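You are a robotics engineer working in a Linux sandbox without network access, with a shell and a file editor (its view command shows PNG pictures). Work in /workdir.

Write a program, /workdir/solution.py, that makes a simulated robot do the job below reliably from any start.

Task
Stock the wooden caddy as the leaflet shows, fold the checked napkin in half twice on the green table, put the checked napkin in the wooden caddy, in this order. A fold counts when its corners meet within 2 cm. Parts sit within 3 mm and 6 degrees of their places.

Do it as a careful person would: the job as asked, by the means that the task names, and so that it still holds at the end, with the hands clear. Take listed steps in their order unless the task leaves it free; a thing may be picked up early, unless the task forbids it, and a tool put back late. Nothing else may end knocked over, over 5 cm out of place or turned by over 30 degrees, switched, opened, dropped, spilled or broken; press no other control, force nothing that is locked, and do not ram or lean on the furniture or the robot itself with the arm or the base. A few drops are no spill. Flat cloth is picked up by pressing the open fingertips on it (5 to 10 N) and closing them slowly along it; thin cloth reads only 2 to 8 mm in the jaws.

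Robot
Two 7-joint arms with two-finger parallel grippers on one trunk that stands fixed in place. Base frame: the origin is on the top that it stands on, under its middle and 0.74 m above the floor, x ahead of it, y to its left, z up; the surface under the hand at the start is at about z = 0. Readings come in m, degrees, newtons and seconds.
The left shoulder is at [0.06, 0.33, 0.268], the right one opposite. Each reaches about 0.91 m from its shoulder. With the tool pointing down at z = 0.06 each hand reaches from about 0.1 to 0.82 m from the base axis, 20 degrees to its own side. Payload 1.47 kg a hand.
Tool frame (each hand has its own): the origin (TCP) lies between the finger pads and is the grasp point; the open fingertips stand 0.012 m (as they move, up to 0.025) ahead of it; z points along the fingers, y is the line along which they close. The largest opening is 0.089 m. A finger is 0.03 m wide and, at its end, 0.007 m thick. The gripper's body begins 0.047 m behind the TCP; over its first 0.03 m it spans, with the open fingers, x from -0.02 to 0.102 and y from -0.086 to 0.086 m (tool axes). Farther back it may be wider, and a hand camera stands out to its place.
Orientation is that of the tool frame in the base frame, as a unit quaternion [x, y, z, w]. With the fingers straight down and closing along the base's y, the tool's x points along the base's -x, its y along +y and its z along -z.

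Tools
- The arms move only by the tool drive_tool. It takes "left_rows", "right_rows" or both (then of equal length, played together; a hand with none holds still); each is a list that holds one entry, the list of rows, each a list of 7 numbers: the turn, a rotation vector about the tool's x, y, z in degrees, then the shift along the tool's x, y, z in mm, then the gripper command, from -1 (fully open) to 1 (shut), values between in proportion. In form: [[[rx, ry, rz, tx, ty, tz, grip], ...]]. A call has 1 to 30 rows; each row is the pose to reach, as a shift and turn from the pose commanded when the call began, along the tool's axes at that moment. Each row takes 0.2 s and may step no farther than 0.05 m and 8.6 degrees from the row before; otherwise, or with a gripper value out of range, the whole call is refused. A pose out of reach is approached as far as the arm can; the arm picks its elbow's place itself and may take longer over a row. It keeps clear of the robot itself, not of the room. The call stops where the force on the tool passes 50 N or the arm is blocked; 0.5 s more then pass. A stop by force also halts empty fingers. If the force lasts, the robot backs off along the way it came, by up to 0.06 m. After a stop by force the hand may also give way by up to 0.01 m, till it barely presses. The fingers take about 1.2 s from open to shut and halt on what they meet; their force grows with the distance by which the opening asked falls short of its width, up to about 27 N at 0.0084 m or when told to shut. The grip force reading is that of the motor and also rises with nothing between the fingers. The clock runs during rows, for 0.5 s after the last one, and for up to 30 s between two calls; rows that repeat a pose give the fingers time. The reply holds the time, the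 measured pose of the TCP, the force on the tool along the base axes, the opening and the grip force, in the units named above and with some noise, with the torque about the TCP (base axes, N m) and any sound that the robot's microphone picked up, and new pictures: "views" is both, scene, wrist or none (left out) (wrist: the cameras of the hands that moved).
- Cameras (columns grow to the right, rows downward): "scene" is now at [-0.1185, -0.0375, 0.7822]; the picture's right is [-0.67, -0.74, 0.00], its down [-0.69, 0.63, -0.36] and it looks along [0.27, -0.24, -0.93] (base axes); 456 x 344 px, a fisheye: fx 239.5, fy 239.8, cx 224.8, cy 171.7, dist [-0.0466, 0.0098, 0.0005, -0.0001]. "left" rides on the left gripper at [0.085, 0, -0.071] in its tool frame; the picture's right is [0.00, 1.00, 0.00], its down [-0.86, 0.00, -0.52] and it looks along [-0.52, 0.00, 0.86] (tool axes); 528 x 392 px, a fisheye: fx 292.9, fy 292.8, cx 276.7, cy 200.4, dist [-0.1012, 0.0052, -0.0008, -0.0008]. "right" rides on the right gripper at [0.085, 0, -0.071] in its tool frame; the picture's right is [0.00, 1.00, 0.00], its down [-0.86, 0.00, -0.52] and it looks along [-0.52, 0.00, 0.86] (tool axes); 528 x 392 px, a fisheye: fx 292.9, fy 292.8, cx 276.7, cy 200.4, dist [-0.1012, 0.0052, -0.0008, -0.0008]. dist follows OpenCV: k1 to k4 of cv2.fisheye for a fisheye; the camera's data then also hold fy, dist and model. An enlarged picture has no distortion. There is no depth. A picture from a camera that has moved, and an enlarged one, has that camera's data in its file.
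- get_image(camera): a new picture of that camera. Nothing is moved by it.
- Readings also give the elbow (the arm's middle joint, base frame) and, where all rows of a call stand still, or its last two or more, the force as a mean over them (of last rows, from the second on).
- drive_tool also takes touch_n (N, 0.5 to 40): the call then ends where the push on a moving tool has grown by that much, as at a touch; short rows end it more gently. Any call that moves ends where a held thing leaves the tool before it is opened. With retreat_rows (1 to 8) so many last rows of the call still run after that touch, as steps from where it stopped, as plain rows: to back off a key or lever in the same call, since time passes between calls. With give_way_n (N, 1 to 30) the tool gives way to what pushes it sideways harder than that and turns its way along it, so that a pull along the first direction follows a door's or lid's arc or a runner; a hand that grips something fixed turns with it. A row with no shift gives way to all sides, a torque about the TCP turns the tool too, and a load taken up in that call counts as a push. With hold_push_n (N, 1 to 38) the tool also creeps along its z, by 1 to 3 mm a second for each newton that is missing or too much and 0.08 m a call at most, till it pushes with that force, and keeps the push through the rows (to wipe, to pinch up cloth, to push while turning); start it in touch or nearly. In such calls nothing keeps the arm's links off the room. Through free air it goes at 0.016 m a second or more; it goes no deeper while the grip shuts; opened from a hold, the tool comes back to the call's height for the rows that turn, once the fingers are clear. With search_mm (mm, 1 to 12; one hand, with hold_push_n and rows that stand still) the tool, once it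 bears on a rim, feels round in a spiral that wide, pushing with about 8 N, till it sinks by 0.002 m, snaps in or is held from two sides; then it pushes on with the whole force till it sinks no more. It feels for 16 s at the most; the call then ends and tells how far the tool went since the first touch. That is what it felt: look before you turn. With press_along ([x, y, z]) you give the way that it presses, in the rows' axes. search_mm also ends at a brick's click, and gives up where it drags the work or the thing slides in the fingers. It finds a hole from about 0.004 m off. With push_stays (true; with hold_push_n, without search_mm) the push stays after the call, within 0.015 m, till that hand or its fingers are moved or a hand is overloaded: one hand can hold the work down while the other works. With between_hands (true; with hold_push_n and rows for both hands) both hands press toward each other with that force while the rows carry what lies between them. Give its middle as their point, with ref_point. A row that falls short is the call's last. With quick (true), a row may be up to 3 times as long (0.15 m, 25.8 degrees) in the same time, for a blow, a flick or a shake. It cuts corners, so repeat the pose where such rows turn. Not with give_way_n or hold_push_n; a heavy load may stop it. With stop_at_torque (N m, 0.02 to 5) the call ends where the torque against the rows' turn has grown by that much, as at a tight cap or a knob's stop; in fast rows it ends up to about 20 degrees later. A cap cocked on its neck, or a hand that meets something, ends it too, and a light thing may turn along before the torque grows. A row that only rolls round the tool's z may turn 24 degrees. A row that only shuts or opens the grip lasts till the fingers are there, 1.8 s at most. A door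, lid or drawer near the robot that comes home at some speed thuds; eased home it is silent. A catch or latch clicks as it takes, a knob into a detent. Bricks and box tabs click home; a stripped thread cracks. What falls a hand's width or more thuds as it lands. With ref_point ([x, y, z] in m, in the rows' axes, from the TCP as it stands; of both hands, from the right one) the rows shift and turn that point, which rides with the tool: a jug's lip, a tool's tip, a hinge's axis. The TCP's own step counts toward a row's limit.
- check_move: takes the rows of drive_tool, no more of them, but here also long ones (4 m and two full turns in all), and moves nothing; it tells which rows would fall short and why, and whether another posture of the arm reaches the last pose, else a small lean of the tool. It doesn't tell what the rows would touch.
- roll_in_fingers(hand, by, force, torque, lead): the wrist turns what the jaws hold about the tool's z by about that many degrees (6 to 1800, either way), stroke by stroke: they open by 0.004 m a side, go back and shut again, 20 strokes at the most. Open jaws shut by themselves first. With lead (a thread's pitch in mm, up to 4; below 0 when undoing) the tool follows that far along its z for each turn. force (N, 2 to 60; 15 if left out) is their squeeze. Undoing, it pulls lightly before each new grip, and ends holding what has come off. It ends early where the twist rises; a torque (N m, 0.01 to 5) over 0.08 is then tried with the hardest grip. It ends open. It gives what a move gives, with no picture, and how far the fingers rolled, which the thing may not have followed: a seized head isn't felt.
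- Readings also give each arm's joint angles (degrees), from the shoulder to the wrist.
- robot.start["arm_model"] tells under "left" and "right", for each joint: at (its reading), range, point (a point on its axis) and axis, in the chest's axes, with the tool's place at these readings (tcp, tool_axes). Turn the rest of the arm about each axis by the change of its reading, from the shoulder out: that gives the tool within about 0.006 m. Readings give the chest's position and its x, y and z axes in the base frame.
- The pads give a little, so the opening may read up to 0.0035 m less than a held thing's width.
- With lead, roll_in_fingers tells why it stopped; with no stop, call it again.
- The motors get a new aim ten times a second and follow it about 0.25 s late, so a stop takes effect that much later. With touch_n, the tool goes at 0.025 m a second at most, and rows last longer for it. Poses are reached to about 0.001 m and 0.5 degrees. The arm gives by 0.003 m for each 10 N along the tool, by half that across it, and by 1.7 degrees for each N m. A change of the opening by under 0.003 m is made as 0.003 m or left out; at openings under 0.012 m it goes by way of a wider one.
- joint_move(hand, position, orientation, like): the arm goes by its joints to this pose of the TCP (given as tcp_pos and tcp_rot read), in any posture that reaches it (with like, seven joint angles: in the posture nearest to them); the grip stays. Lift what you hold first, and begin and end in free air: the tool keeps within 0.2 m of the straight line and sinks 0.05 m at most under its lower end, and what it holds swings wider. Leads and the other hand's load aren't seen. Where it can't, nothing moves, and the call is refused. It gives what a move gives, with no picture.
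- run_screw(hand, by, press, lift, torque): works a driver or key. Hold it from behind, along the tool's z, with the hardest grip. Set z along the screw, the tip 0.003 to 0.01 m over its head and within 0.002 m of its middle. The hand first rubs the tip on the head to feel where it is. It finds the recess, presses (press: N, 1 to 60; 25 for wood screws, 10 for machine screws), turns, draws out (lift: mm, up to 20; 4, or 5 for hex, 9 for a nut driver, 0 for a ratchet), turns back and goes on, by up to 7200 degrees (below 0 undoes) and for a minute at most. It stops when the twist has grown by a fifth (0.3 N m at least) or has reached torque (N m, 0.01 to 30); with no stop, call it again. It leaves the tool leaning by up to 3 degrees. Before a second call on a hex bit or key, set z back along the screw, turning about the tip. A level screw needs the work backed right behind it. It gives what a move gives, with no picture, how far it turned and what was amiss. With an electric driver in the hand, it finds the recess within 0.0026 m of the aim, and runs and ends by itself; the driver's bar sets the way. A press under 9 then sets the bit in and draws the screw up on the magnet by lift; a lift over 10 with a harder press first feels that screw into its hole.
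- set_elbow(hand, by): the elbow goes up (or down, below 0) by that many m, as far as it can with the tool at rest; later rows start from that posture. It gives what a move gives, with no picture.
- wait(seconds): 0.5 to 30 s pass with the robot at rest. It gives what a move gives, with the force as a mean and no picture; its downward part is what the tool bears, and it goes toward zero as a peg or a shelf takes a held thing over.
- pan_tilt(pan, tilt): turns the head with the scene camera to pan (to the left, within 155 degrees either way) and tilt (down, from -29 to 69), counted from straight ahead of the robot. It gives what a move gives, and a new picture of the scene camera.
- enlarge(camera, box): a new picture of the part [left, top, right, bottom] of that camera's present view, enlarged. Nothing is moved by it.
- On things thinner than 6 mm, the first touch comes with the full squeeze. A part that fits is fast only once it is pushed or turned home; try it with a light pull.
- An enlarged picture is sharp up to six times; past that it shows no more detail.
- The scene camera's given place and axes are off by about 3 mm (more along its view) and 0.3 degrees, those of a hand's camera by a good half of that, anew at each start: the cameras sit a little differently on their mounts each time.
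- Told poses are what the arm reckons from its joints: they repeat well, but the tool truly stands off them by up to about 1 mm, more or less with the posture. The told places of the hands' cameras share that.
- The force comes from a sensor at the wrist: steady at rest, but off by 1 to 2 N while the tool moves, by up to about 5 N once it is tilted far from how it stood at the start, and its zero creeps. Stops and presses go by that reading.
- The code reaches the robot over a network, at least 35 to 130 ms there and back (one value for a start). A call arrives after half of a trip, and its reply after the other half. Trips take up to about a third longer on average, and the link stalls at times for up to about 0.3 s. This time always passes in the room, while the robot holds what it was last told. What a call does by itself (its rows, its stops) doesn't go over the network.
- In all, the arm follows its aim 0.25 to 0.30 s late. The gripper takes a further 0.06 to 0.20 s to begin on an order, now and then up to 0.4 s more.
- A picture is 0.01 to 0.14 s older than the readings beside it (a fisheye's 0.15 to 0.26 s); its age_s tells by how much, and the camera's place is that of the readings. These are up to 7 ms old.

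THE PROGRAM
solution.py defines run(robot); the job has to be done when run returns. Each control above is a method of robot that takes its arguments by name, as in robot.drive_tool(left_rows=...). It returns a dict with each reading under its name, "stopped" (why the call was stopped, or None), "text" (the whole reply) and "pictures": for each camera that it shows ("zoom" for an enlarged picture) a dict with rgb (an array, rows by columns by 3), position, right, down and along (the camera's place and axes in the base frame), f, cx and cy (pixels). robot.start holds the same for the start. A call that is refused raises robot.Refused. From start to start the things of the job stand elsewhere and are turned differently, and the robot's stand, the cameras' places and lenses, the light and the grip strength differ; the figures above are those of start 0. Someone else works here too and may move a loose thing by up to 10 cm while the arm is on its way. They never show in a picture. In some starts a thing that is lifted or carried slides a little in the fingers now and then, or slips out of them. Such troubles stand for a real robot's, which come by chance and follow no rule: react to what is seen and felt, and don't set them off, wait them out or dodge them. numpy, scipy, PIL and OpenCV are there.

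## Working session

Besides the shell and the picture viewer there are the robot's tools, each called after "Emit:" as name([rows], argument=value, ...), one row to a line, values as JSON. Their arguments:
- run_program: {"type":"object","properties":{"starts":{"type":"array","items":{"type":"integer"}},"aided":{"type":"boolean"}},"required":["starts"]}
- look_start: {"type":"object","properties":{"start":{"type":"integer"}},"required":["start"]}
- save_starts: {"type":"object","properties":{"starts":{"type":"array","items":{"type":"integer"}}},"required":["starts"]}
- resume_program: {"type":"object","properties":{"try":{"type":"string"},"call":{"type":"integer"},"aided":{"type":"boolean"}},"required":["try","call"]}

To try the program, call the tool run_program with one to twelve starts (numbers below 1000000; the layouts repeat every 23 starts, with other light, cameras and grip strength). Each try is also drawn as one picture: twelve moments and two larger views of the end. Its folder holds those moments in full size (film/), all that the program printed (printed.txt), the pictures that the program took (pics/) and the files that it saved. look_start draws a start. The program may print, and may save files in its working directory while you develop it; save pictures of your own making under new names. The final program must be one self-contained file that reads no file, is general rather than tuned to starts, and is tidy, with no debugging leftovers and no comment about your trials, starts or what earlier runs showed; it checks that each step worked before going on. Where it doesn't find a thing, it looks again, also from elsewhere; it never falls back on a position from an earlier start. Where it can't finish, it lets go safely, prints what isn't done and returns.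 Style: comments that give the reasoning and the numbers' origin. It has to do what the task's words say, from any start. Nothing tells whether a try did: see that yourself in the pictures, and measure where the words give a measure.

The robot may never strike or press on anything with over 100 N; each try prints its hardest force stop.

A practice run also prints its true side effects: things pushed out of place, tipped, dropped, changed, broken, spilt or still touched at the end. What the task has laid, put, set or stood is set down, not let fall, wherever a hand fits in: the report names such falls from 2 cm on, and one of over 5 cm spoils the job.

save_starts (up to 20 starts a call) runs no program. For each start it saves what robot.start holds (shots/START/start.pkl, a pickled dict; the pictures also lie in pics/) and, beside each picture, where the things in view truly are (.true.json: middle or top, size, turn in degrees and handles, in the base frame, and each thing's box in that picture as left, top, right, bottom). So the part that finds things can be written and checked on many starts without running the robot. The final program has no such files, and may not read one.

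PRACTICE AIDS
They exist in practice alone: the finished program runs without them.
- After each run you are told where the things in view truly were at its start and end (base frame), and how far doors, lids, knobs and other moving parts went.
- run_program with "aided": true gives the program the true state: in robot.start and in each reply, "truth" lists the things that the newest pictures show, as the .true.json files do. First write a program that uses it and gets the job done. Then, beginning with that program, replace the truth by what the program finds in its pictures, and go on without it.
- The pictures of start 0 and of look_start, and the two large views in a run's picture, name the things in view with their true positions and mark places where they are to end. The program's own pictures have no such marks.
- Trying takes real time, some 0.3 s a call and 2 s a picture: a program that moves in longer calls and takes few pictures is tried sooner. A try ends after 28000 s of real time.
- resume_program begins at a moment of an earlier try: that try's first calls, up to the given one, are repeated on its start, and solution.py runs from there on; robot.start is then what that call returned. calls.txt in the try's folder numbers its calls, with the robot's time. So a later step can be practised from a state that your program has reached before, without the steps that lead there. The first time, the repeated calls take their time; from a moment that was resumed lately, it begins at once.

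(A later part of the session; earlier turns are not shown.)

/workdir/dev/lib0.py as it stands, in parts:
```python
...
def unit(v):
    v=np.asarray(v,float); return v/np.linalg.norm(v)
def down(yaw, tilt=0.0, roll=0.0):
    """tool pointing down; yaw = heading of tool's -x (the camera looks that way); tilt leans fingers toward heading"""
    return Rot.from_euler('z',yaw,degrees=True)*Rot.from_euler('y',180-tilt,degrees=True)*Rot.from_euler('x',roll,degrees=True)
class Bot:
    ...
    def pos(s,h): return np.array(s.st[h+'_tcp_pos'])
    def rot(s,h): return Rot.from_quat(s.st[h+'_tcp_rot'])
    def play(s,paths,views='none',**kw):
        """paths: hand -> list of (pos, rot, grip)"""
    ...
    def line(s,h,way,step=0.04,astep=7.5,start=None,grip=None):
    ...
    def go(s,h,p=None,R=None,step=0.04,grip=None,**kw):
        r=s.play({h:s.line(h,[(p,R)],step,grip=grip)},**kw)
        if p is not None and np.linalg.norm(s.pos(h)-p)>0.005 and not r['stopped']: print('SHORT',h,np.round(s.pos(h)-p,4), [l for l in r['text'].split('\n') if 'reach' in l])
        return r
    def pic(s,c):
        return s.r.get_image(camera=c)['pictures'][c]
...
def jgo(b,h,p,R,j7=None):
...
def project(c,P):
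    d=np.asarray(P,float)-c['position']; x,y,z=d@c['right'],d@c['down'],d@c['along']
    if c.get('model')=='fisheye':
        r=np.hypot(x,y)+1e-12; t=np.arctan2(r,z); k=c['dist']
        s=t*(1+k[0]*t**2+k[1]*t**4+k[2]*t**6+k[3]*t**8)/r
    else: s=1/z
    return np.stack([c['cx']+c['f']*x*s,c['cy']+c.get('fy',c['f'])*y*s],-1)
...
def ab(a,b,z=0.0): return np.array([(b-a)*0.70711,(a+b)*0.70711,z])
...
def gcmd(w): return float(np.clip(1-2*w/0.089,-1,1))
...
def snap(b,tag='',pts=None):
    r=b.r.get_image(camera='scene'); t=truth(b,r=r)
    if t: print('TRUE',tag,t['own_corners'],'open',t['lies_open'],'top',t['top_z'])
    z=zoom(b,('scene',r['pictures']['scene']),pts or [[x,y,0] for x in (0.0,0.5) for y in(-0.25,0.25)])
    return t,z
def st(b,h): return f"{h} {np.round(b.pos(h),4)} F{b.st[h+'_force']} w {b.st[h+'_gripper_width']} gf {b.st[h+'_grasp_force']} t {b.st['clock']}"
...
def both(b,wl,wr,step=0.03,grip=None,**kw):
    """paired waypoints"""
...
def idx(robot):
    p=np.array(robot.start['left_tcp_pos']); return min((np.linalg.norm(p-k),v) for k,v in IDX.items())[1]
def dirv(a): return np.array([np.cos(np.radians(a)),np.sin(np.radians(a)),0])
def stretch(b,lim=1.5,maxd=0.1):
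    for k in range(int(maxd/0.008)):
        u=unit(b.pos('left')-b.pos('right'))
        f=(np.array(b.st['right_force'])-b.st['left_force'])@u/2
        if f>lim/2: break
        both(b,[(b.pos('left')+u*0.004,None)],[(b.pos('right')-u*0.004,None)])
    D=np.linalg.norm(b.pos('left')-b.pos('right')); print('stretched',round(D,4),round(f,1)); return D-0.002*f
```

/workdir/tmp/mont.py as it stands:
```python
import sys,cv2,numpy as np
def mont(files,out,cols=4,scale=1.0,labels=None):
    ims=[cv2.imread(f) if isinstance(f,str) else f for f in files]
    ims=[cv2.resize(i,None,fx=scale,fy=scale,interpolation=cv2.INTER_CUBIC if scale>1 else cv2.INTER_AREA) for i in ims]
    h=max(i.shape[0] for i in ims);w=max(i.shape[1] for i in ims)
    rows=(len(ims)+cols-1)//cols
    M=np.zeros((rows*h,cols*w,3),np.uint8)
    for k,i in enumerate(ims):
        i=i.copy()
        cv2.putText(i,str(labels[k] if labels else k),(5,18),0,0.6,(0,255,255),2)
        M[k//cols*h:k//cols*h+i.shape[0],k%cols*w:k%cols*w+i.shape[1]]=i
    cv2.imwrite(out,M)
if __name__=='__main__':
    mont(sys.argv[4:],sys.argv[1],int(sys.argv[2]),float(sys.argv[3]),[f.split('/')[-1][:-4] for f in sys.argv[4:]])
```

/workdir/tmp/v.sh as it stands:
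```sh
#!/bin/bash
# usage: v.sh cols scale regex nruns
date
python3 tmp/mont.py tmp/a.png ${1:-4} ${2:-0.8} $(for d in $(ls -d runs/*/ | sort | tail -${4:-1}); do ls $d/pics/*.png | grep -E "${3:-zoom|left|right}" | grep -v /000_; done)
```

Emit:
run_program(starts=[0,1,2,3], aided=true)

```text
start 0: the program ran to its end; ended at 46 s after 22 calls; force stops 0; side effects: none; picture: runs/008_start0/film.png
truly, at the start (base frame, m): white shaker middle [0.717, -0.297, 0.048], turned 135.0 degrees; black shaker middle [0.674, -0.419, 0.048], turned 135.0 degrees; red sauce bottle middle [0.552, -0.462, 0.055], turned 135.0 degrees; green sauce bottle middle [0.729, -0.364, 0.055], turned 135.0 degrees; orange sauce bottle middle [0.607, -0.407, 0.055], turned 135.0 degrees; ranch bottle middle [0.662, -0.352, 0.055], turned 135.0 degrees; lime juice bottle middle [0.619, -0.474, 0.055], turned 135.0 degrees; checked napkin middle [0.194, 0.027, 0.014], its own corners [[0.247, 0.031, 0.001], [0.231, -0.056, 0.004], [0.12, -0.092, 0.001], [0.168, 0.155, 0.001]], 35% lying open; green table top [0.214, -0.26, 0.0], turned 135.0 degrees; wooden caddy top [0.508, -0.227, 0.006], turned 135.0 degrees; table caddy leaflet middle [0.249, -0.608, 0.133], turned 127.0 degrees; wooden caddy middle [0.486, -0.249, 0.015], turned 135.0 degrees; bottle board middle [0.654, -0.4, 0.004], turned 135.0 degrees
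truly, at the end (base frame, m): white shaker middle [0.717, -0.297, 0.048], turned 135.0 degrees; black shaker middle [0.674, -0.419, 0.048], turned 135.0 degrees; red sauce bottle middle [0.552, -0.462, 0.055], turned 135.0 degrees; green sauce bottle middle [0.729, -0.364, 0.055], turned 135.0 degrees; orange sauce bottle middle [0.607, -0.407, 0.055], turned 135.0 degrees; ranch bottle middle [0.662, -0.352, 0.055], turned 135.0 degrees; lime juice bottle middle [0.619, -0.474, 0.055], turned 135.0 degrees; checked napkin middle [0.264, 0.005, 0.001], its own corners [[0.274, 0.239, 0.012], [0.493, -0.008, 0.001], [0.265, -0.217, 0.001], [0.053, 0.011, 0.001]], 96% lying open; green table top [0.214, -0.26, 0.0], turned 135.0 degrees; wooden caddy top [0.508, -0.227, 0.006], turned 135.0 degrees; wooden caddy middle [0.486, -0.249, 0.015], turned 135.0 degrees; table caddy leaflet middle [0.249, -0.608, 0.133], turned 127.0 degrees; bottle board middle [0.654, -0.4, 0.004], turned 135.0 degrees; soup bowl middle [0.368, 0.679, 0.194], turned -135.0 degrees
w,d 0.05 0.025
pinch left [0.1702 0.1305 0.0517] F[0.3, 0.1, -0.2] w 0.0021 gf 24.8 t 20.4
pinch right [ 0.1245 -0.0678  0.0539] F[0.2, -0.4, 0.2] w 0.0021 gf 25.0 t 30.3
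stretched 0.2663 4.5
TRUE up [[0.312, 0.158, 0.111], [0.304, -0.165, 0.111], [0.234, -0.133, 0.375], [0.245, 0.134, 0.377]] open 0.26 top 0.392
TRUE laid [[0.274, 0.239, 0.012], [0.493, -0.008, 0.001], [0.265, -0.217, 0.001], [0.053, 0.011, 0.001]] open 0.96 top 0.013

start 1: the program ran to its end; ended at 63 s after 34 calls; force stops 0; side effects: none; picture: runs/008_start1/film.png
truly, at the start (base frame, m): white shaker middle [0.717, -0.297, 0.048], turned 135.0 degrees; black shaker middle [0.674, -0.419, 0.048], turned 135.0 degrees; red sauce bottle middle [0.552, -0.462, 0.055], turned 135.0 degrees; green sauce bottle middle [0.729, -0.364, 0.055], turned 135.0 degrees; orange sauce bottle middle [0.607, -0.407, 0.055], turned 135.0 degrees; ranch bottle middle [0.662, -0.352, 0.055], turned 135.0 degrees; lime juice bottle middle [0.619, -0.474, 0.055], turned 135.0 degrees; checked napkin middle [0.194, 0.027, 0.014], its own corners [[0.247, 0.031, 0.001], [0.231, -0.056, 0.004], [0.12, -0.092, 0.001], [0.168, 0.155, 0.001]], 35% lying open; green table top [0.214, -0.26, 0.0], turned 135.0 degrees; wooden caddy top [0.508, -0.227, 0.006], turned 135.0 degrees; table caddy leaflet middle [0.346, -0.633, 0.133], turned 123.0 degrees; wooden caddy middle [0.486, -0.249, 0.015], turned 135.0 degrees
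truly, at the end (base frame, m): white shaker middle [0.717, -0.297, 0.048], turned 135.0 degrees; black shaker middle [0.674, -0.419, 0.048], turned 135.0 degrees; red sauce bottle middle [0.552, -0.462, 0.055], turned 135.0 degrees; green sauce bottle middle [0.729, -0.364, 0.055], turned 135.0 degrees; orange sauce bottle middle [0.607, -0.407, 0.055], turned 135.0 degrees; ranch bottle middle [0.662, -0.352, 0.055], turned 135.0 degrees; lime juice bottle middle [0.619, -0.474, 0.055], turned 135.0 degrees; checked napkin middle [0.178, 0.169, 0.012], its own corners [[0.238, 0.275, 0.005], [0.185, 0.212, 0.001], [0.207, 0.152, 0.001], [0.05, 0.048, 0.006]], 34% lying open; green table top [0.214, -0.26, 0.0], turned 135.0 degrees; wooden caddy top [0.508, -0.227, 0.006], turned 135.0 degrees; wooden caddy middle [0.486, -0.249, 0.015], turned 135.0 degrees; table caddy leaflet middle [0.346, -0.633, 0.133], turned 123.0 degrees; bottle board middle [0.654, -0.4, 0.004], turned 135.0 degrees; soup bowl middle [0.368, 0.679, 0.194], turned -135.0 degrees
w,d 0.05 0.015
pinch left [0.1682 0.1398 0.0536] F[0.1, -0.2, 0.2] w 0.0015 gf 22.1 t 20.1
pinch right [ 0.1226 -0.0781  0.0538] F[0.0, -0.7, 0.2] w 0.0015 gf 5.2 t 35.1
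stopped: stopped in row 1 (right hand): the held thing left the tool; the commanded pose is now the measured one
stretched 0.3679 -0.0
TRUE up [[0.294, 0.227, 0.085], [0.184, 0.225, 0.001], [0.24, 0.143, 0.083], [0.246, 0.184, 0.375]] open 0.15 top 0.381
SHORT right [0.012 0.01  0.02 ] []
SHORT right [-0.006 -0.006 -0.02 ] []
TRUE laid [[0.238, 0.275, 0.005], [0.185, 0.212, 0.001], [0.207, 0.152, 0.001], [0.05, 0.048, 0.006]] open 0.34 top 0.038

start 2: the program ran to its end; ended at 36 s after 14 calls; force stops 0; side effects: napkin is still touched; picture: runs/008_start2/film.png
truly, at the start (base frame, m): white shaker middle [0.717, -0.297, 0.048], turned 135.0 degrees; black shaker middle [0.674, -0.419, 0.048], turned 135.0 degrees; red sauce bottle middle [0.552, -0.462, 0.055], turned 135.0 degrees; green sauce bottle middle [0.729, -0.364, 0.055], turned 135.0 degrees; orange sauce bottle middle [0.607, -0.407, 0.055], turned 135.0 degrees; ranch bottle middle [0.662, -0.352, 0.055], turned 135.0 degrees; lime juice bottle middle [0.619, -0.474, 0.055], turned 135.0 degrees; checked napkin middle [0.194, 0.027, 0.014], its own corners [[0.247, 0.031, 0.001], [0.231, -0.056, 0.004], [0.12, -0.092, 0.001], [0.168, 0.155, 0.001]], 35% lying open; green table top [0.214, -0.26, 0.0], turned 135.0 degrees; wooden caddy top [0.508, -0.227, 0.006], turned 135.0 degrees; table caddy leaflet middle [0.263, -0.629, 0.133], turned 122.0 degrees; wooden caddy middle [0.486, -0.249, 0.015], turned 135.0 degrees
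truly, at the end (base frame, m): white shaker middle [0.717, -0.297, 0.048], turned 135.0 degrees; black shaker middle [0.674, -0.419, 0.048], turned 135.0 degrees; red sauce bottle middle [0.552, -0.462, 0.055], turned 135.0 degrees; green sauce bottle middle [0.729, -0.364, 0.055], turned 135.0 degrees; orange sauce bottle middle [0.607, -0.407, 0.055], turned 135.0 degrees; ranch bottle middle [0.662, -0.352, 0.055], turned 135.0 degrees; lime juice bottle middle [0.619, -0.474, 0.055], turned 135.0 degrees; checked napkin middle [0.194, 0.028, 0.014], its own corners [[0.247, 0.031, 0.001], [0.232, -0.054, 0.001], [0.102, -0.1, 0.001], [0.17, 0.136, 0.033]], 38% lying open; green table top [0.214, -0.26, 0.0], turned 135.0 degrees; wooden caddy top [0.508, -0.227, 0.006], turned 135.0 degrees; wooden caddy middle [0.486, -0.249, 0.015], turned 135.0 degrees
w,d 0.04 0.02
pinch left [0.169  0.135  0.0527] F[0.2, 0.0, 0.3] w 0.002 gf 28.0 t 20.5
pinch right [ 0.1234 -0.073   0.0534] F[0.0, 0.1, 0.2] w 0.0 gf 22.7 t 35.9

start 3: the program ran to its end; ended at 47 s after 22 calls; force stops 0; side effects: none; picture: runs/008_start3/film.png
truly, at the start (base frame, m): white shaker middle [0.717, -0.297, 0.048], turned 135.0 degrees; black shaker middle [0.674, -0.419, 0.048], turned 135.0 degrees; red sauce bottle middle [0.552, -0.462, 0.055], turned 135.0 degrees; green sauce bottle middle [0.729, -0.364, 0.055], turned 135.0 degrees; orange sauce bottle middle [0.607, -0.407, 0.055], turned 135.0 degrees; ranch bottle middle [0.662, -0.352, 0.055], turned 135.0 degrees; lime juice bottle middle [0.619, -0.474, 0.055], turned 135.0 degrees; checked napkin middle [0.194, 0.027, 0.014], its own corners [[0.247, 0.031, 0.001], [0.231, -0.055, 0.004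], [0.12, -0.092, 0.001], [0.168, 0.155, 0.001]], 35% lying open; green table top [0.214, -0.26, 0.0], turned 135.0 degrees; wooden caddy top [0.508, -0.227, 0.006], turned 135.0 degrees; table caddy leaflet middle [0.335, -0.607, 0.133], turned 139.0 degrees; wooden caddy middle [0.486, -0.249, 0.015], turned 135.0 degrees
truly, at the end (base frame, m): white shaker middle [0.717, -0.297, 0.048], turned 135.0 degrees; black shaker middle [0.674, -0.419, 0.048], turned 135.0 degrees; red sauce bottle middle [0.552, -0.462, 0.055], turned 135.0 degrees; green sauce bottle middle [0.729, -0.364, 0.055], turned 135.0 degrees; orange sauce bottle middle [0.607, -0.407, 0.055], turned 135.0 degrees; ranch bottle middle [0.662, -0.352, 0.055], turned 135.0 degrees; lime juice bottle middle [0.619, -0.474, 0.055], turned 135.0 degrees; checked napkin middle [0.262, -0.008, 0.002], its own corners [[0.284, 0.223, 0.011], [0.488, -0.036, 0.001], [0.25, -0.232, 0.002], [0.057, 0.012, 0.001]], 93% lying open; green table top [0.214, -0.26, 0.0], turned 135.0 degrees; wooden caddy top [0.508, -0.227, 0.006], turned 135.0 degrees; wooden caddy middle [0.486, -0.249, 0.015], turned 135.0 degrees; table caddy leaflet middle [0.335, -0.607, 0.133], turned 139.0 degrees; bottle board middle [0.654, -0.399, 0.004], turned 135.0 degrees; soup bowl middle [0.368, 0.679, 0.194], turned -135.0 degrees
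w,d 0.06 0.02
pinch left [0.1684 0.134  0.0528] F[0.3, 0.0, 0.2] w 0.002 gf 27.9 t 20.0
pinch right [ 0.1242 -0.0722  0.0532] F[-0.2, 0.1, 0.0] w 0.002 gf 28.4 t 30.4
stretched 0.2687 4.8
TRUE up [[0.302, 0.143, 0.108], [0.291, -0.18, 0.144], [0.229, -0.151, 0.376], [0.247, 0.134, 0.378]] open 0.25 top 0.393
TRUE laid [[0.284, 0.223, 0.011], [0.488, -0.036, 0.001], [0.25, -0.232, 0.002], [0.057, 0.012, 0.001]] open 0.93 top 0.018
```

```bash
cd /workdir; tmp/v.sh 4 0.75 "" 4
```

```text
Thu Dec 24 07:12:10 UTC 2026
```

View /workdir/tmp/a.png

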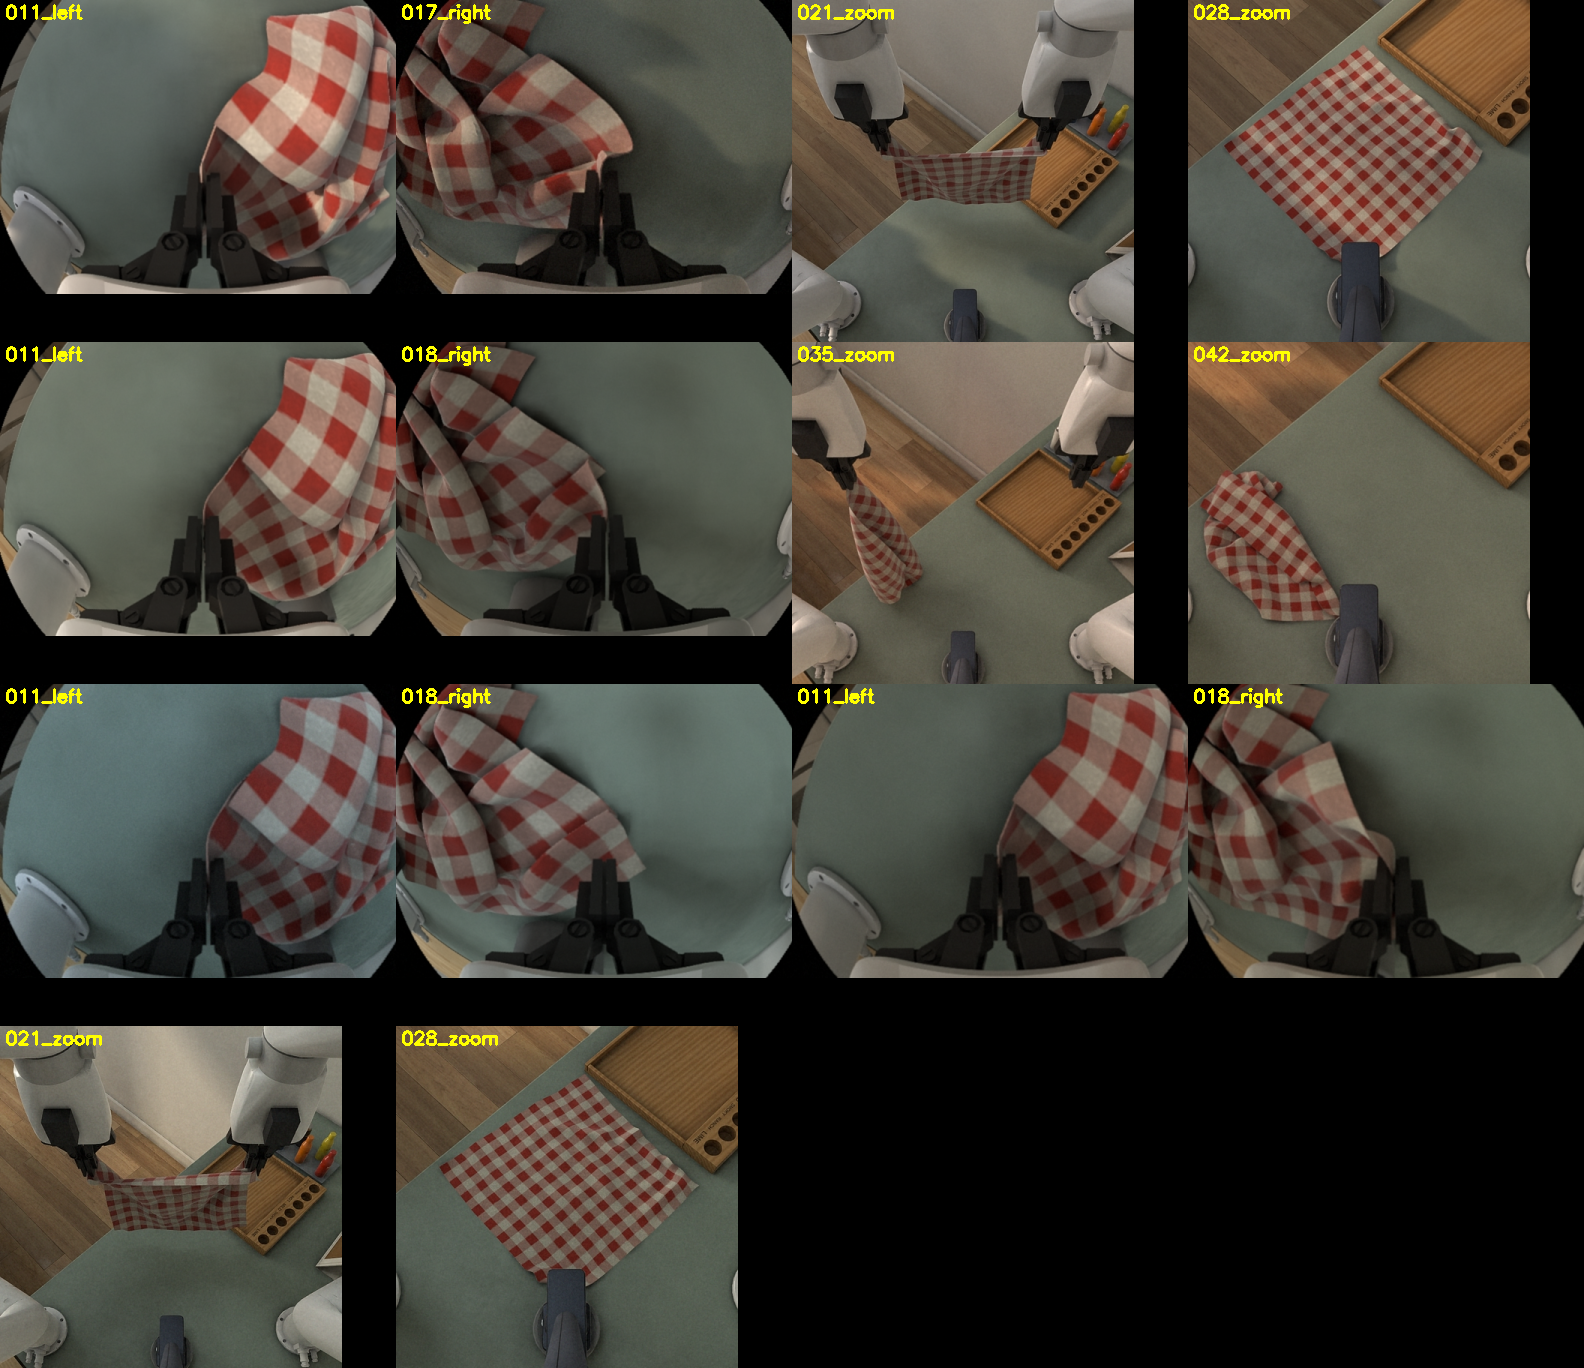

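```bash
cd /workdir; cat > tmp/u.py <<'E'
exec(open('dev/lib0.py').read())
import json,glob,sys,os
sys.path.insert(0,'tmp')
from mont import mont
np.set_printoptions(precision=4,suppress=True,linewidth=150)
def load(f):
    c=json.load(open(f[:-4]+'.json')); c={k:(np.array(v) if isinstance(v,list) else v) for k,v in c.items()}
    c['rgb']=cv2.imread(f)[...,::-1].copy(); return c
def ortho_ab(c,a0,a1,b0,b1,z=0.001,res=0.001):
    A,B=np.meshgrid(np.arange(a1,a0,-res),np.arange(b1,b0,-res))
    P=np.stack([(B-A)*0.70711,(A+B)*0.70711,np.full_like(A,z)],-1)
    uv=project(c,P).astype(np.float32)
    return cv2.remap(c['rgb'],uv[...,0],uv[...,1],cv2.INTER_CUBIC)
def toab(p): p=np.array(p); return np.stack([(p[...,1]-p[...,0])*0.70711,(p[...,0]+p[...,1])*0.70711],-1)
E
python3 - <<'E'
exec(open('tmp/u.py').read())
ims=[ortho_ab(load(f'runs/008_start{i}/pics/028_zoom.png'),-0.42,0.06,-0.04,0.42,res=0.0006)[...,::-1].copy() for i in (0,3)]
mont(ims,'tmp/a.png',2)
print(toab([[0.274, 0.239, 0.012], [0.493, -0.008, 0.001], [0.265, -0.217, 0.001], [0.053, 0.011, 0.001]]))
print(toab([[0.284, 0.223, 0.011], [0.488, -0.036, 0.001], [0.25, -0.232, 0.002], [0.057, 0.012, 0.001]]))
E
```

```text
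[[-0.0247  0.3627]
 [-0.3543  0.3429]
 [-0.3408  0.0339]
 [-0.0297  0.0453]]
[[-0.0431  0.3585]
 [-0.3705  0.3196]
 [-0.3408  0.0127]
 [-0.0318  0.0488]]
```

View /workdir/tmp/a.png

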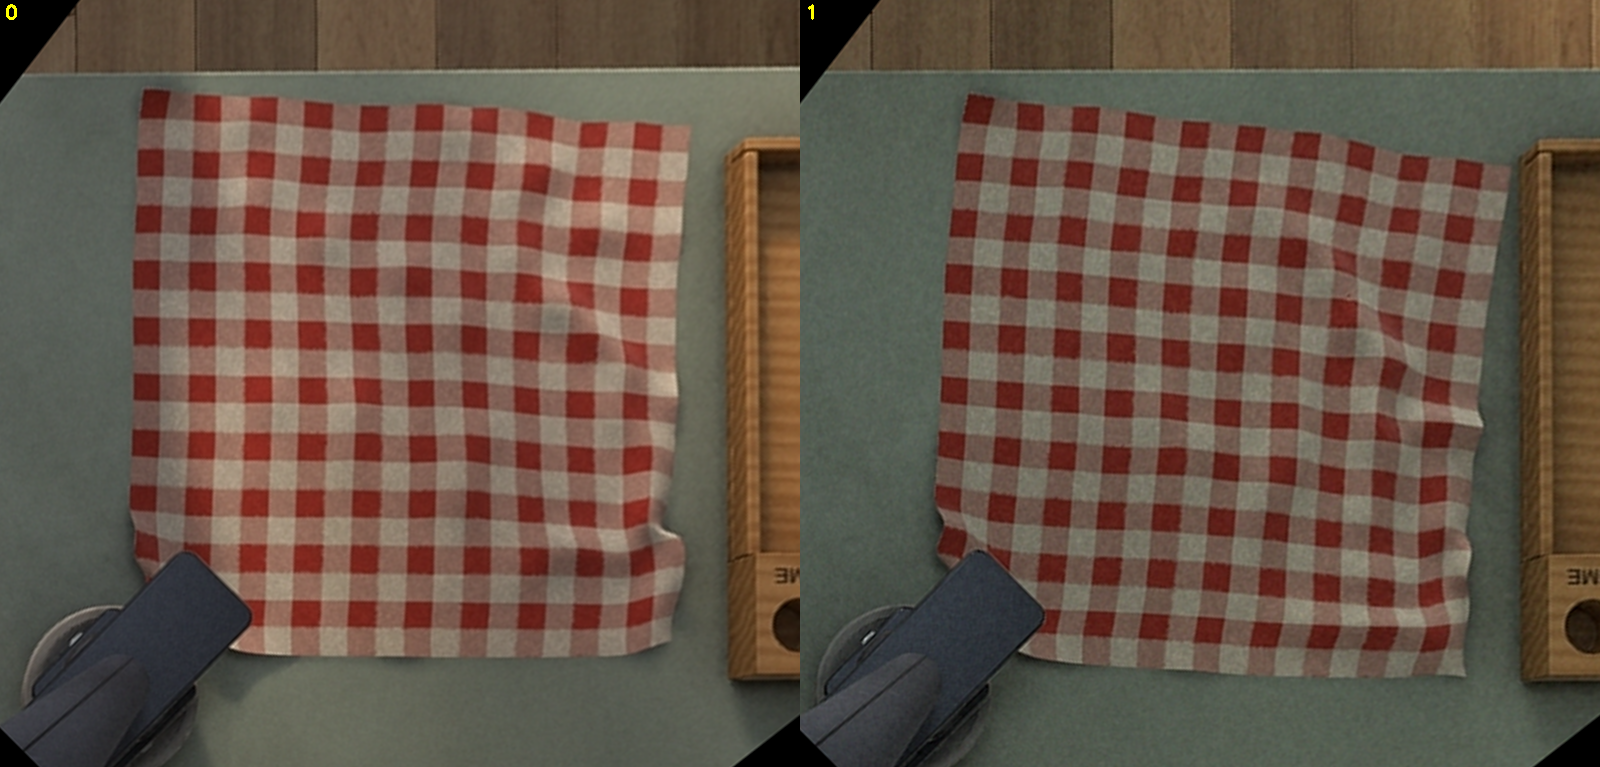

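```bash
cd /workdir; cat >> dev/lib0.py <<'E'
TIP=0.025
def tipgo(p,R): return np.array(p,float)-R.apply([0,0,TIP]),R
def heading(v): return np.degrees(np.arctan2(v[1],v[0]))
def lean(R,toward,deg):
    """hand's body leans toward that horizontal direction"""
    return Rot.from_rotvec(np.cross([0,0,1],unit(toward))*np.radians(deg))*R
def pinch2(b,h,edge,out,R,eo=0.005,w=0.04,push=7,bias=0.0,lift=0.0,z0=0.031,pin=1.0):
    """edge: point on the hem; out: outward direction; inner finger stays"""
    edge=np.array([edge[0],edge[1],0.0]); p=edge-out*(eo+w/2); R=lean(R,out,bias)
    b.play({h:b.line(h,[tipgo(p+[0,0,0.055],R),tipgo(p+[0,0,z0-0.015],R),tipgo(p+[0,0,z0-0.025],R)],grip=gcmd(w))})
    q=(b.pos(h),b.rot(h))
    r=b.play({h:[(*q,gcmd(w))]*6},hold_push_n=push)
    q,Q=(b.pos(h),b.rot(h))
    ws=list(np.linspace(w,0.013,int((w-0.013)/0.0036)+1))[1:]
    rows=[(q-out*pin*(w-x)/2,Q,gcmd(x)) for x in ws]+[(q-out*pin*(w-0.008)/2,Q,1)]+[(q-out*pin*(w-0.003)/2,Q,1)]*3
    r=b.play({h:rows},hold_push_n=push)
    if lift: b.go(h,b.pos(h)+[0,0,lift])
    print('pinch',st(b,h),r['stopped'])
    return b.st[h+'_gripper_width']>0.0008
def spread0(b):
    robot=b.r
    jgo(b,'left',[0.30,0.2,0.25],down(180))
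    b.go('right',[0.45,-0.45,0.40])
    jgo(b,'right',[0.35,-0.2,0.3],down(180))
    robot.pan_tilt(pan=0,tilt=69)
    ok=pinch2(b,'left',[0.168,0.155],dirv(94),down(184),eo=0.0,w=0.05,lift=0.02)
    ok&=pinch2(b,'right',[0.12,-0.092],dirv(260),down(170),eo=0.0,w=0.05,lift=0.02)
    if not ok: return False
    both(b,[([0.22,0.12,0.15],down(180)),([0.25,0.125,0.40],None)],[([0.2,-0.09,0.15],down(180)),([0.25,-0.125,0.40],None)])
    D=stretch(b)-0.002
    def pr(bb,z,yaw=225): return (ab(-0.19+D/2,bb,z),down(yaw)),(ab(-0.19-D/2,bb,z),down(yaw))
    W=[pr(0.35,0.40),pr(0.35,0.33),pr(0.28,0.24),pr(0.14,0.08),pr(0.085,0.035)]
    both(b,[w[0] for w in W],[w[1] for w in W])
    both(b,[(None,None)]*3,[(None,None)]*3,grip=gcmd(0.05))
    park(b)
    return True
def park(b):
    both(b,[(b.pos('left')+[0,0,0.08],None),([0.35,0.3,0.25],down(160))],[(b.pos('right')+[0,0,0.08],None),([0.42,-0.32,0.25],down(160))])
E
cat > dev/e1.py <<'E'
def run(robot):
    b=Bot(robot); i=idx(robot)
    opt,eo,w,ln=[('B',0.005,0.04,0),('B',0.005,0.04,40),('A',0.005,0.04,40),('B',-0.008,0.045,40),('A',0.005,0.03,60),('A',-0.008,0.045,0)][i%6]; print(opt,eo,w,ln)
    if not spread0(b): return
    t,z=snap(b,'laid'); C=np.array(t['own_corners']); C[:,2]=0
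    src,dst=({'left':0,'right':1},{'left':3,'right':2}) if opt=='B' else ({'left':3,'right':2},{'left':0,'right':1})
    side=unit(C[src['left']]-C[src['right']]); S={};Dd={};R={};U={}
    for h,s in(('left',1),('right',-1)):
        u=U[h]=unit(C[dst[h]]-C[src[h]]); R[h]=down(135)
        ok=pinch2(b,h,C[src[h]]-s*side*0.02,-u,R[h],eo=eo,w=w,bias=2 if eo<0 else 0,lift=0.006)
        b.pic(h)
        S[h]=b.pos(h)+b.rot(h).apply([0,0,TIP]); Dd[h]=C[dst[h]]-s*side*0.02-u*(eo+w)+[0,0,0.008]
        if not ok: return
    W={h:[tipgo(S[h]+(Dd[h]-S[h])*(1-np.cos(a))/2+[0,0,0.09*np.sin(a)],lean(R[h],U[h],ln*(a/np.pi)**1.0)) for a in np.linspace(0,np.pi,13)[1:]] for h in S}
    both(b,W['left'],W['right'])
    b.pic('left'); b.pic('right'); snap(b,'held')
    both(b,[(None,None)]*3,[(None,None)]*3,grip=gcmd(0.03))
    b.pic('right')
    W={h:[(b.pos(h)+U[h]*0.03*(ln>0)+[0,0,0.01],None),(b.pos(h)+U[h]*0.04*(ln>0)+[0,0,0.04],None)] for h in S}
    both(b,W['left'],W['right'])
    park(b)
    t,z=snap(b,'folded'); C=np.array(t['own_corners']); print('MISS',(C[src['left']]-C[dst['left']])@np.array([U['left'],side,[0,0,1]]).T,(C[src['right']]-C[dst['right']])@np.array([U['right'],side,[0,0,1]]).T)
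E
cat dev/lib0.py dev/e1.py > solution.py
```

```text
(no output)
```

Emit:
run_program(starts=[0,1,2,3,4,5], aided=true)

```text
start 0: the program ran to its end; ended at 60 s after 30 calls; force stops 0; side effects: napkin is still touched; picture: runs/009_start0/film.png
truly, at the start (base frame, m): white shaker middle [0.717, -0.297, 0.048], turned 135.0 degrees; black shaker middle [0.674, -0.419, 0.048], turned 135.0 degrees; red sauce bottle middle [0.552, -0.462, 0.055], turned 135.0 degrees; green sauce bottle middle [0.729, -0.364, 0.055], turned 135.0 degrees; orange sauce bottle middle [0.607, -0.407, 0.055], turned 135.0 degrees; ranch bottle middle [0.662, -0.352, 0.055], turned 135.0 degrees; lime juice bottle middle [0.619, -0.474, 0.055], turned 135.0 degrees; checked napkin middle [0.194, 0.027, 0.014], its own corners [[0.247, 0.031, 0.001], [0.231, -0.056, 0.004], [0.12, -0.092, 0.001], [0.168, 0.155, 0.001]], 35% lying open; green table top [0.214, -0.26, 0.0], turned 135.0 degrees; wooden caddy top [0.508, -0.227, 0.006], turned 135.0 degrees; table caddy leaflet middle [0.249, -0.608, 0.133], turned 127.0 degrees; wooden caddy middle [0.486, -0.249, 0.015], turned 135.0 degrees; bottle board middle [0.654, -0.4, 0.004], turned 135.0 degrees
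truly, at the end (base frame, m): black shaker middle [0.674, -0.419, 0.048], turned 135.0 degrees; red sauce bottle middle [0.552, -0.462, 0.055], turned 135.0 degrees; orange sauce bottle middle [0.607, -0.407, 0.055], turned 135.0 degrees; lime juice bottle middle [0.619, -0.474, 0.055], turned 135.0 degrees; checked napkin middle [0.267, 0.017, 0.002], its own corners [[0.252, 0.23, 0.001], [0.454, 0.006, 0.001], [0.271, -0.212, 0.001], [0.071, 0.022, 0.001]], 86% lying open; green table top [0.214, -0.26, 0.0], turned 135.0 degrees; wooden caddy top [0.508, -0.227, 0.006], turned 135.0 degrees; wooden caddy middle [0.486, -0.249, 0.015], turned 135.0 degrees
B 0.005 0.04 0
pinch left [0.1714 0.1074 0.0429] F[0.2, 0.1, -0.3] w 0.0024 gf 11.2 t 18.5 None
pinch right [ 0.1293 -0.0434  0.0438] F[0.1, -0.2, 0.0] w 0.0015 gf 6.0 t 27.2 None
stretched 0.2643 2.7
TRUE laid [[0.274, 0.252, 0.009], [0.453, 0.006, 0.001], [0.274, -0.21, 0.001], [0.072, 0.02, 0.001]] open 0.88 top 0.031
pinch left [0.2564 0.2031 0.029 ] F[-0.1, 0.3, -0.3] w 0.0021 gf 10.6 t 52.0 None
SHORT right [-0.0017 -0.0024 -0.0042] []
pinch right [ 0.413  -0.0126  0.029 ] F[0.3, -0.4, 0.0] w 0.0 gf 21.5 t 60.3 None

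start 1: the program ran to its end; ended at 71 s after 39 calls; force stops 0; side effects: none; picture: runs/009_start1/film.png
truly, at the start (base frame, m): white shaker middle [0.717, -0.297, 0.048], turned 135.0 degrees; black shaker middle [0.674, -0.419, 0.048], turned 135.0 degrees; red sauce bottle middle [0.552, -0.462, 0.055], turned 135.0 degrees; green sauce bottle middle [0.729, -0.364, 0.055], turned 135.0 degrees; orange sauce bottle middle [0.607, -0.407, 0.055], turned 135.0 degrees; ranch bottle middle [0.662, -0.352, 0.055], turned 135.0 degrees; lime juice bottle middle [0.619, -0.474, 0.055], turned 135.0 degrees; checked napkin middle [0.194, 0.027, 0.014], its own corners [[0.247, 0.031, 0.001], [0.231, -0.056, 0.004], [0.12, -0.092, 0.001], [0.168, 0.155, 0.001]], 35% lying open; green table top [0.214, -0.26, 0.0], turned 135.0 degrees; wooden caddy top [0.508, -0.227, 0.006], turned 135.0 degrees; table caddy leaflet middle [0.346, -0.633, 0.133], turned 123.0 degrees; wooden caddy middle [0.486, -0.249, 0.015], turned 135.0 degrees
truly, at the end (base frame, m): white shaker middle [0.717, -0.297, 0.048], turned 135.0 degrees; black shaker middle [0.674, -0.419, 0.048], turned 135.0 degrees; red sauce bottle middle [0.552, -0.462, 0.055], turned 135.0 degrees; green sauce bottle middle [0.729, -0.364, 0.055], turned 135.0 degrees; orange sauce bottle middle [0.607, -0.407, 0.055], turned 135.0 degrees; ranch bottle middle [0.662, -0.352, 0.055], turned 135.0 degrees; lime juice bottle middle [0.619, -0.474, 0.055], turned 135.0 degrees; checked napkin middle [0.222, -0.044, 0.004], its own corners [[0.131, 0.089, 0.003], [0.332, -0.16, 0.003], [0.262, -0.22, 0.001], [0.086, 0.027, 0.001]], 48% lying open; green table top [0.214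, -0.26, 0.0], turned 135.0 degrees; wooden caddy top [0.508, -0.227, 0.006], turned 135.0 degrees; wooden caddy middle [0.486, -0.249, 0.015], turned 135.0 degrees
B 0.005 0.04 40
pinch left [0.1705 0.1063 0.0434] F[-0.2, -0.2, 0.0] w 0.002 gf 7.8 t 19.1 None
pinch right [ 0.1278 -0.0445  0.0437] F[0.5, -0.3, -0.2] w 0.002 gf 7.9 t 28.0 None
stretched 0.2505 2.0
TRUE laid [[0.295, 0.231, 0.01], [0.468, -0.036, 0.001], [0.273, -0.207, 0.001], [0.082, 0.027, 0.001]] open 0.88 top 0.025
pinch left [0.2757 0.1835 0.0297] F[0.1, 0.1, 0.3] w 0.0024 gf 6.2 t 52.5 None
SHORT right [-0.0024 -0.0016 -0.0053] []
pinch right [ 0.4246 -0.0485  0.027 ] F[0.1, -0.1, 0.2] w 0.0024 gf 4.8 t 61.0 None
SHORT left [0.012 0.012 0.045] ['right hand out of reach, approached as far as the arm can: row 10 (row 10: joint 4 at its end (1 is at the shoulder); short by 0.01 m and 1.0 degrees)']
SHORT right [0.015 0.014 0.056] ['right hand out of reach, approached as far as the arm can: row 10 (row 10: joint 4 at its end (1 is at the shoulder); short by 0.01 m and 1.0 degrees)']
TRUE held [[0.13, 0.077, 0.048], [0.338, -0.144, 0.043], [0.262, -0.22, 0.001], [0.086, 0.027, 0.001]] open 0.48 top 0.075
SHORT left [-0.254 -0.284 -0.057] ['right hand out of reach, approached as far as the arm can: row 3 (row 3: the arm would meet the other arm; short by 0.003 m and 0.0 degrees)']
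SHORT right [-0.151  0.136 -0.051] ['right hand out of reach, approached as far as the arm can: row 3 (row 3: the arm would meet the other arm; short by 0.003 m and 0.0 degrees)']
TRUE folded [[0.131, 0.089, 0.003], [0.332, -0.16, 0.003], [0.262, -0.22, 0.001], [0.086, 0.027, 0.001]] open 0.48 top 0.032
MISS [-0.07538343  0.02756266  0.002     ] [-0.09218957  0.01228989  0.002     ]

start 2: the program ran to its end; ended at 75 s after 41 calls; force stops 0; side effects: none; picture: runs/009_start2/film.png
truly, at the start (base frame, m): white shaker middle [0.717, -0.297, 0.048], turned 135.0 degrees; black shaker middle [0.674, -0.419, 0.048], turned 135.0 degrees; red sauce bottle middle [0.552, -0.462, 0.055], turned 135.0 degrees; green sauce bottle middle [0.729, -0.364, 0.055], turned 135.0 degrees; orange sauce bottle middle [0.607, -0.407, 0.055], turned 135.0 degrees; ranch bottle middle [0.662, -0.352, 0.055], turned 135.0 degrees; lime juice bottle middle [0.619, -0.474, 0.055], turned 135.0 degrees; checked napkin middle [0.194, 0.027, 0.014], its own corners [[0.247, 0.031, 0.001], [0.231, -0.056, 0.004], [0.12, -0.092, 0.001], [0.168, 0.155, 0.001]], 35% lying open; green table top [0.214, -0.26, 0.0], turned 135.0 degrees; wooden caddy top [0.508, -0.227, 0.006], turned 135.0 degrees; table caddy leaflet middle [0.263, -0.629, 0.133], turned 122.0 degrees; wooden caddy middle [0.486, -0.249, 0.015], turned 135.0 degrees
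truly, at the end (base frame, m): white shaker middle [0.717, -0.297, 0.048], turned 135.0 degrees; black shaker middle [0.674, -0.419, 0.048], turned 135.0 degrees; red sauce bottle middle [0.552, -0.462, 0.055], turned 135.0 degrees; green sauce bottle middle [0.729, -0.364, 0.055], turned 135.0 degrees; orange sauce bottle middle [0.607, -0.407, 0.055], turned 135.0 degrees; ranch bottle middle [0.662, -0.352, 0.055], turned 135.0 degrees; lime juice bottle middle [0.619, -0.474, 0.055], turned 135.0 degrees; checked napkin middle [0.321, 0.101, 0.003], its own corners [[0.286, 0.276, 0.009], [0.481, 0.028, 0.001], [0.421, -0.031, 0.004], [0.228, 0.226, 0.005]], 46% lying open; green table top [0.214, -0.26, 0.0], turned 135.0 degrees; wooden caddy top [0.508, -0.227, 0.006], turned 135.0 degrees; wooden caddy middle [0.486, -0.249, 0.015], turned 135.0 degrees; bottle board middle [0.654, -0.4, 0.004], turned 135.0 degrees; table caddy leaflet middle [0.263, -0.629, 0.133], turned 122.0 degrees; soup bowl middle [0.368, 0.679, 0.194], turned -135.0 degrees
A 0.005 0.04 40
pinch left [0.1707 0.1068 0.0436] F[0.5, -0.3, 0.2] w 0.0024 gf 9.8 t 19.3 None
pinch right [ 0.1282 -0.0442  0.0443] F[-0.4, 0.1, 0.0] w 0.0016 gf 7.6 t 28.8 None
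stretched 0.2625 2.9
TRUE laid [[0.269, 0.254, 0.009], [0.464, 0.007, 0.001], [0.277, -0.211, 0.001], [0.072, 0.019, 0.001]] open 0.91 top 0.027
pinch left [0.1154 0.0356 0.0292] F[0.2, 0.1, 0.1] w 0.002 gf 27.9 t 54.8 None
pinch right [ 0.2915 -0.1626  0.0292] F[-0.1, -0.1, 0.0] w 0.0024 gf 9.9 t 63.3 None
TRUE held [[0.273, 0.265, 0.009], [0.467, 0.009, 0.001], [0.425, -0.034, 0.003], [0.213, 0.211, 0.003]] open 0.45 top 0.026
TRUE folded [[0.286, 0.276, 0.009], [0.481, 0.028, 0.001], [0.421, -0.031, 0.004], [0.228, 0.226, 0.005]] open 0.46 top 0.023
MISS [-0.07557811  0.00126583 -0.004     ] [-0.08384632 -0.00412205  0.003     ]

start 3: the program ran to its end; ended at 61 s after 29 calls; force stops 0; side effects: napkin is still touched; picture: runs/009_start3/film.png
truly, at the start (base frame, m): white shaker middle [0.717, -0.297, 0.048], turned 135.0 degrees; black shaker middle [0.674, -0.419, 0.048], turned 135.0 degrees; red sauce bottle middle [0.552, -0.462, 0.055], turned 135.0 degrees; green sauce bottle middle [0.729, -0.364, 0.055], turned 135.0 degrees; orange sauce bottle middle [0.607, -0.407, 0.055], turned 135.0 degrees; ranch bottle middle [0.662, -0.352, 0.055], turned 135.0 degrees; lime juice bottle middle [0.619, -0.474, 0.055], turned 135.0 degrees; checked napkin middle [0.194, 0.027, 0.014], its own corners [[0.247, 0.031, 0.001], [0.231, -0.055, 0.004], [0.12, -0.092, 0.001], [0.168, 0.155, 0.001]], 35% lying open; green table top [0.214, -0.26, 0.0], turned 135.0 degrees; wooden caddy top [0.508, -0.227, 0.006], turned 135.0 degrees; table caddy leaflet middle [0.335, -0.607, 0.133], turned 139.0 degrees; wooden caddy middle [0.486, -0.249, 0.015], turned 135.0 degrees
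truly, at the end (base frame, m): black shaker middle [0.674, -0.419, 0.048], turned 135.0 degrees; red sauce bottle middle [0.552, -0.462, 0.055], turned 135.0 degrees; orange sauce bottle middle [0.607, -0.407, 0.055], turned 135.0 degrees; ranch bottle middle [0.662, -0.352, 0.055], turned 135.0 degrees; lime juice bottle middle [0.619, -0.474, 0.055], turned 135.0 degrees; checked napkin middle [0.259, 0.019, 0.003], its own corners [[0.251, 0.217, 0.029], [0.459, -0.006, 0.001], [0.277, -0.195, 0.001], [0.053, 0.02, 0.001]], 85% lying open; green table top [0.214, -0.26, 0.0], turned 135.0 degrees; wooden caddy top [0.508, -0.227, 0.006], turned 135.0 degrees; wooden caddy middle [0.486, -0.249, 0.015], turned 135.0 degrees; bottle board middle [0.654, -0.399, 0.004], turned 135.0 degrees
B -0.008 0.045 40
pinch left [0.1703 0.105  0.0429] F[0.2, 0.1, 0.1] w 0.0025 gf 27.8 t 18.1 None
pinch right [ 0.1295 -0.044   0.0438] F[0.2, 0.2, 0.5] w 0.0011 gf 27.9 t 27.2 None
stretched 0.2585 3.0
TRUE laid [[0.265, 0.255, 0.01], [0.477, 0.002, 0.001], [0.279, -0.192, 0.001], [0.056, 0.019, 0.001]] open 0.91 top 0.019
pinch left [0.2555 0.2128 0.0294] F[0.5, 0.2, 0.1] w 0.002 gf 28.1 t 52.0 None
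SHORT right [-0.0022 -0.0018 -0.0051] []
pinch right [ 0.4391 -0.0074  0.0269] F[0.0, 0.3, 0.0] w 0.0 gf 0.1 t 60.8 None

start 4: the program ran to its end; ended at 27 s after 12 calls; force stops 0; side effects: napkin is still touched; picture: runs/009_start4/film.png
truly, at the start (base frame, m): white shaker middle [0.717, -0.297, 0.048], turned 135.0 degrees; black shaker middle [0.674, -0.419, 0.048], turned 135.0 degrees; red sauce bottle middle [0.552, -0.462, 0.055], turned 135.0 degrees; green sauce bottle middle [0.729, -0.364, 0.055], turned 135.0 degrees; orange sauce bottle middle [0.607, -0.407, 0.055], turned 135.0 degrees; ranch bottle middle [0.662, -0.352, 0.055], turned 135.0 degrees; lime juice bottle middle [0.619, -0.474, 0.055], turned 135.0 degrees; checked napkin middle [0.194, 0.027, 0.014], its own corners [[0.247, 0.031, 0.001], [0.231, -0.056, 0.004], [0.12, -0.092, 0.001], [0.168, 0.155, 0.001]], 35% lying open; green table top [0.214, -0.26, 0.0], turned 135.0 degrees; wooden caddy top [0.508, -0.227, 0.006], turned 135.0 degrees; table caddy leaflet middle [0.186, -0.633, 0.133], turned 132.0 degrees; wooden caddy middle [0.486, -0.249, 0.015], turned 135.0 degrees
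truly, at the end (base frame, m): white shaker middle [0.717, -0.297, 0.048], turned 135.0 degrees; black shaker middle [0.674, -0.419, 0.048], turned 135.0 degrees; red sauce bottle middle [0.552, -0.462, 0.055], turned 135.0 degrees; green sauce bottle middle [0.729, -0.364, 0.055], turned 135.0 degrees; orange sauce bottle middle [0.607, -0.407, 0.055], turned 135.0 degrees; ranch bottle middle [0.662, -0.352, 0.055], turned 135.0 degrees; lime juice bottle middle [0.619, -0.474, 0.055], turned 135.0 degrees; checked napkin middle [0.194, 0.026, 0.015], its own corners [[0.247, 0.031, 0.001], [0.23, -0.056, 0.004], [0.114, -0.086, 0.001], [0.17, 0.107, 0.017]], 33% lying open; green table top [0.214, -0.26, 0.0], turned 135.0 degrees; wooden caddy top [0.508, -0.227, 0.006], turned 135.0 degrees; wooden caddy middle [0.486, -0.249, 0.015], turned 135.0 degrees
A 0.005 0.03 60
pinch left [0.1697 0.107  0.0426] F[0.1, -0.3, -0.3] w 0.0024 gf 9.9 t 18.0 None
stopped: stopped in row 1 (right hand): the held thing left the tool; the commanded pose is now the measured one
pinch right [ 0.128  -0.0441  0.0436] F[0.0, 0.1, 0.0] w 0.0 gf 0.0 t 26.9 None

start 5: the program ran to its end; ended at 56 s after 27 calls; force stops 0; side effects: none; picture: runs/009_start5/film.png
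truly, at the start (base frame, m): white shaker middle [0.717, -0.297, 0.048], turned 135.0 degrees; black shaker middle [0.674, -0.419, 0.048], turned 135.0 degrees; red sauce bottle middle [0.552, -0.462, 0.055], turned 135.0 degrees; green sauce bottle middle [0.729, -0.364, 0.055], turned 135.0 degrees; orange sauce bottle middle [0.607, -0.407, 0.055], turned 135.0 degrees; ranch bottle middle [0.662, -0.352, 0.055], turned 135.0 degrees; lime juice bottle middle [0.619, -0.474, 0.055], turned 135.0 degrees; checked napkin middle [0.194, 0.027, 0.014], its own corners [[0.247, 0.031, 0.001], [0.231, -0.055, 0.004], [0.12, -0.092, 0.001], [0.168, 0.155, 0.001]], 35% lying open; green table top [0.214, -0.26, 0.0], turned 135.0 degrees; wooden caddy top [0.508, -0.227, 0.006], turned 135.0 degrees; table caddy leaflet middle [0.249, -0.62, 0.133], turned 119.0 degrees; wooden caddy middle [0.486, -0.249, 0.015], turned 135.0 degrees; bottle board middle [0.654, -0.399, 0.004], turned 135.0 degrees
truly, at the end (base frame, m): white shaker middle [0.717, -0.297, 0.048], turned 135.0 degrees; black shaker middle [0.674, -0.419, 0.048], turned 135.0 degrees; red sauce bottle middle [0.552, -0.462, 0.055], turned 135.0 degrees; green sauce bottle middle [0.729, -0.364, 0.055], turned 135.0 degrees; orange sauce bottle middle [0.607, -0.407, 0.055], turned 135.0 degrees; ranch bottle middle [0.662, -0.352, 0.055], turned 135.0 degrees; lime juice bottle middle [0.619, -0.474, 0.055], turned 135.0 degrees; checked napkin middle [0.268, 0.029, 0.002], its own corners [[0.261, 0.261, 0.009], [0.498, 0.03, 0.001], [0.308, -0.146, 0.001], [0.057, 0.018, 0.001]], 91% lying open; green table top [0.214, -0.26, 0.0], turned 135.0 degrees; wooden caddy top [0.508, -0.227, 0.006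], turned 135.0 degrees; wooden caddy middle [0.486, -0.249, 0.015], turned 135.0 degrees; bottle board middle [0.654, -0.399, 0.004], turned 135.0 degrees; table caddy leaflet middle [0.249, -0.62, 0.133], turned 119.0 degrees
A -0.008 0.045 0
pinch left [0.1701 0.1071 0.043 ] F[-0.1, -0.1, -0.1] w 0.0023 gf 6.1 t 18.5 None
pinch right [ 0.1276 -0.0433  0.0434] F[-0.2, -0.5, -0.1] w 0.002 gf 7.4 t 27.3 None
stretched 0.2803 1.9
TRUE laid [[0.261, 0.261, 0.009], [0.498, 0.03, 0.001], [0.308, -0.146, 0.001], [0.057, 0.018, 0.001]] open 0.91 top 0.017
pinch left [0.0968 0.0339 0.0547] F[-0.1, -0.4, 0.0] w 0.0 gf 23.3 t 55.7 None
```

```bash
cd /workdir; tmp/v.sh 8 0.48 "" 6
```

```text
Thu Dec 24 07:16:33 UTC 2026
```

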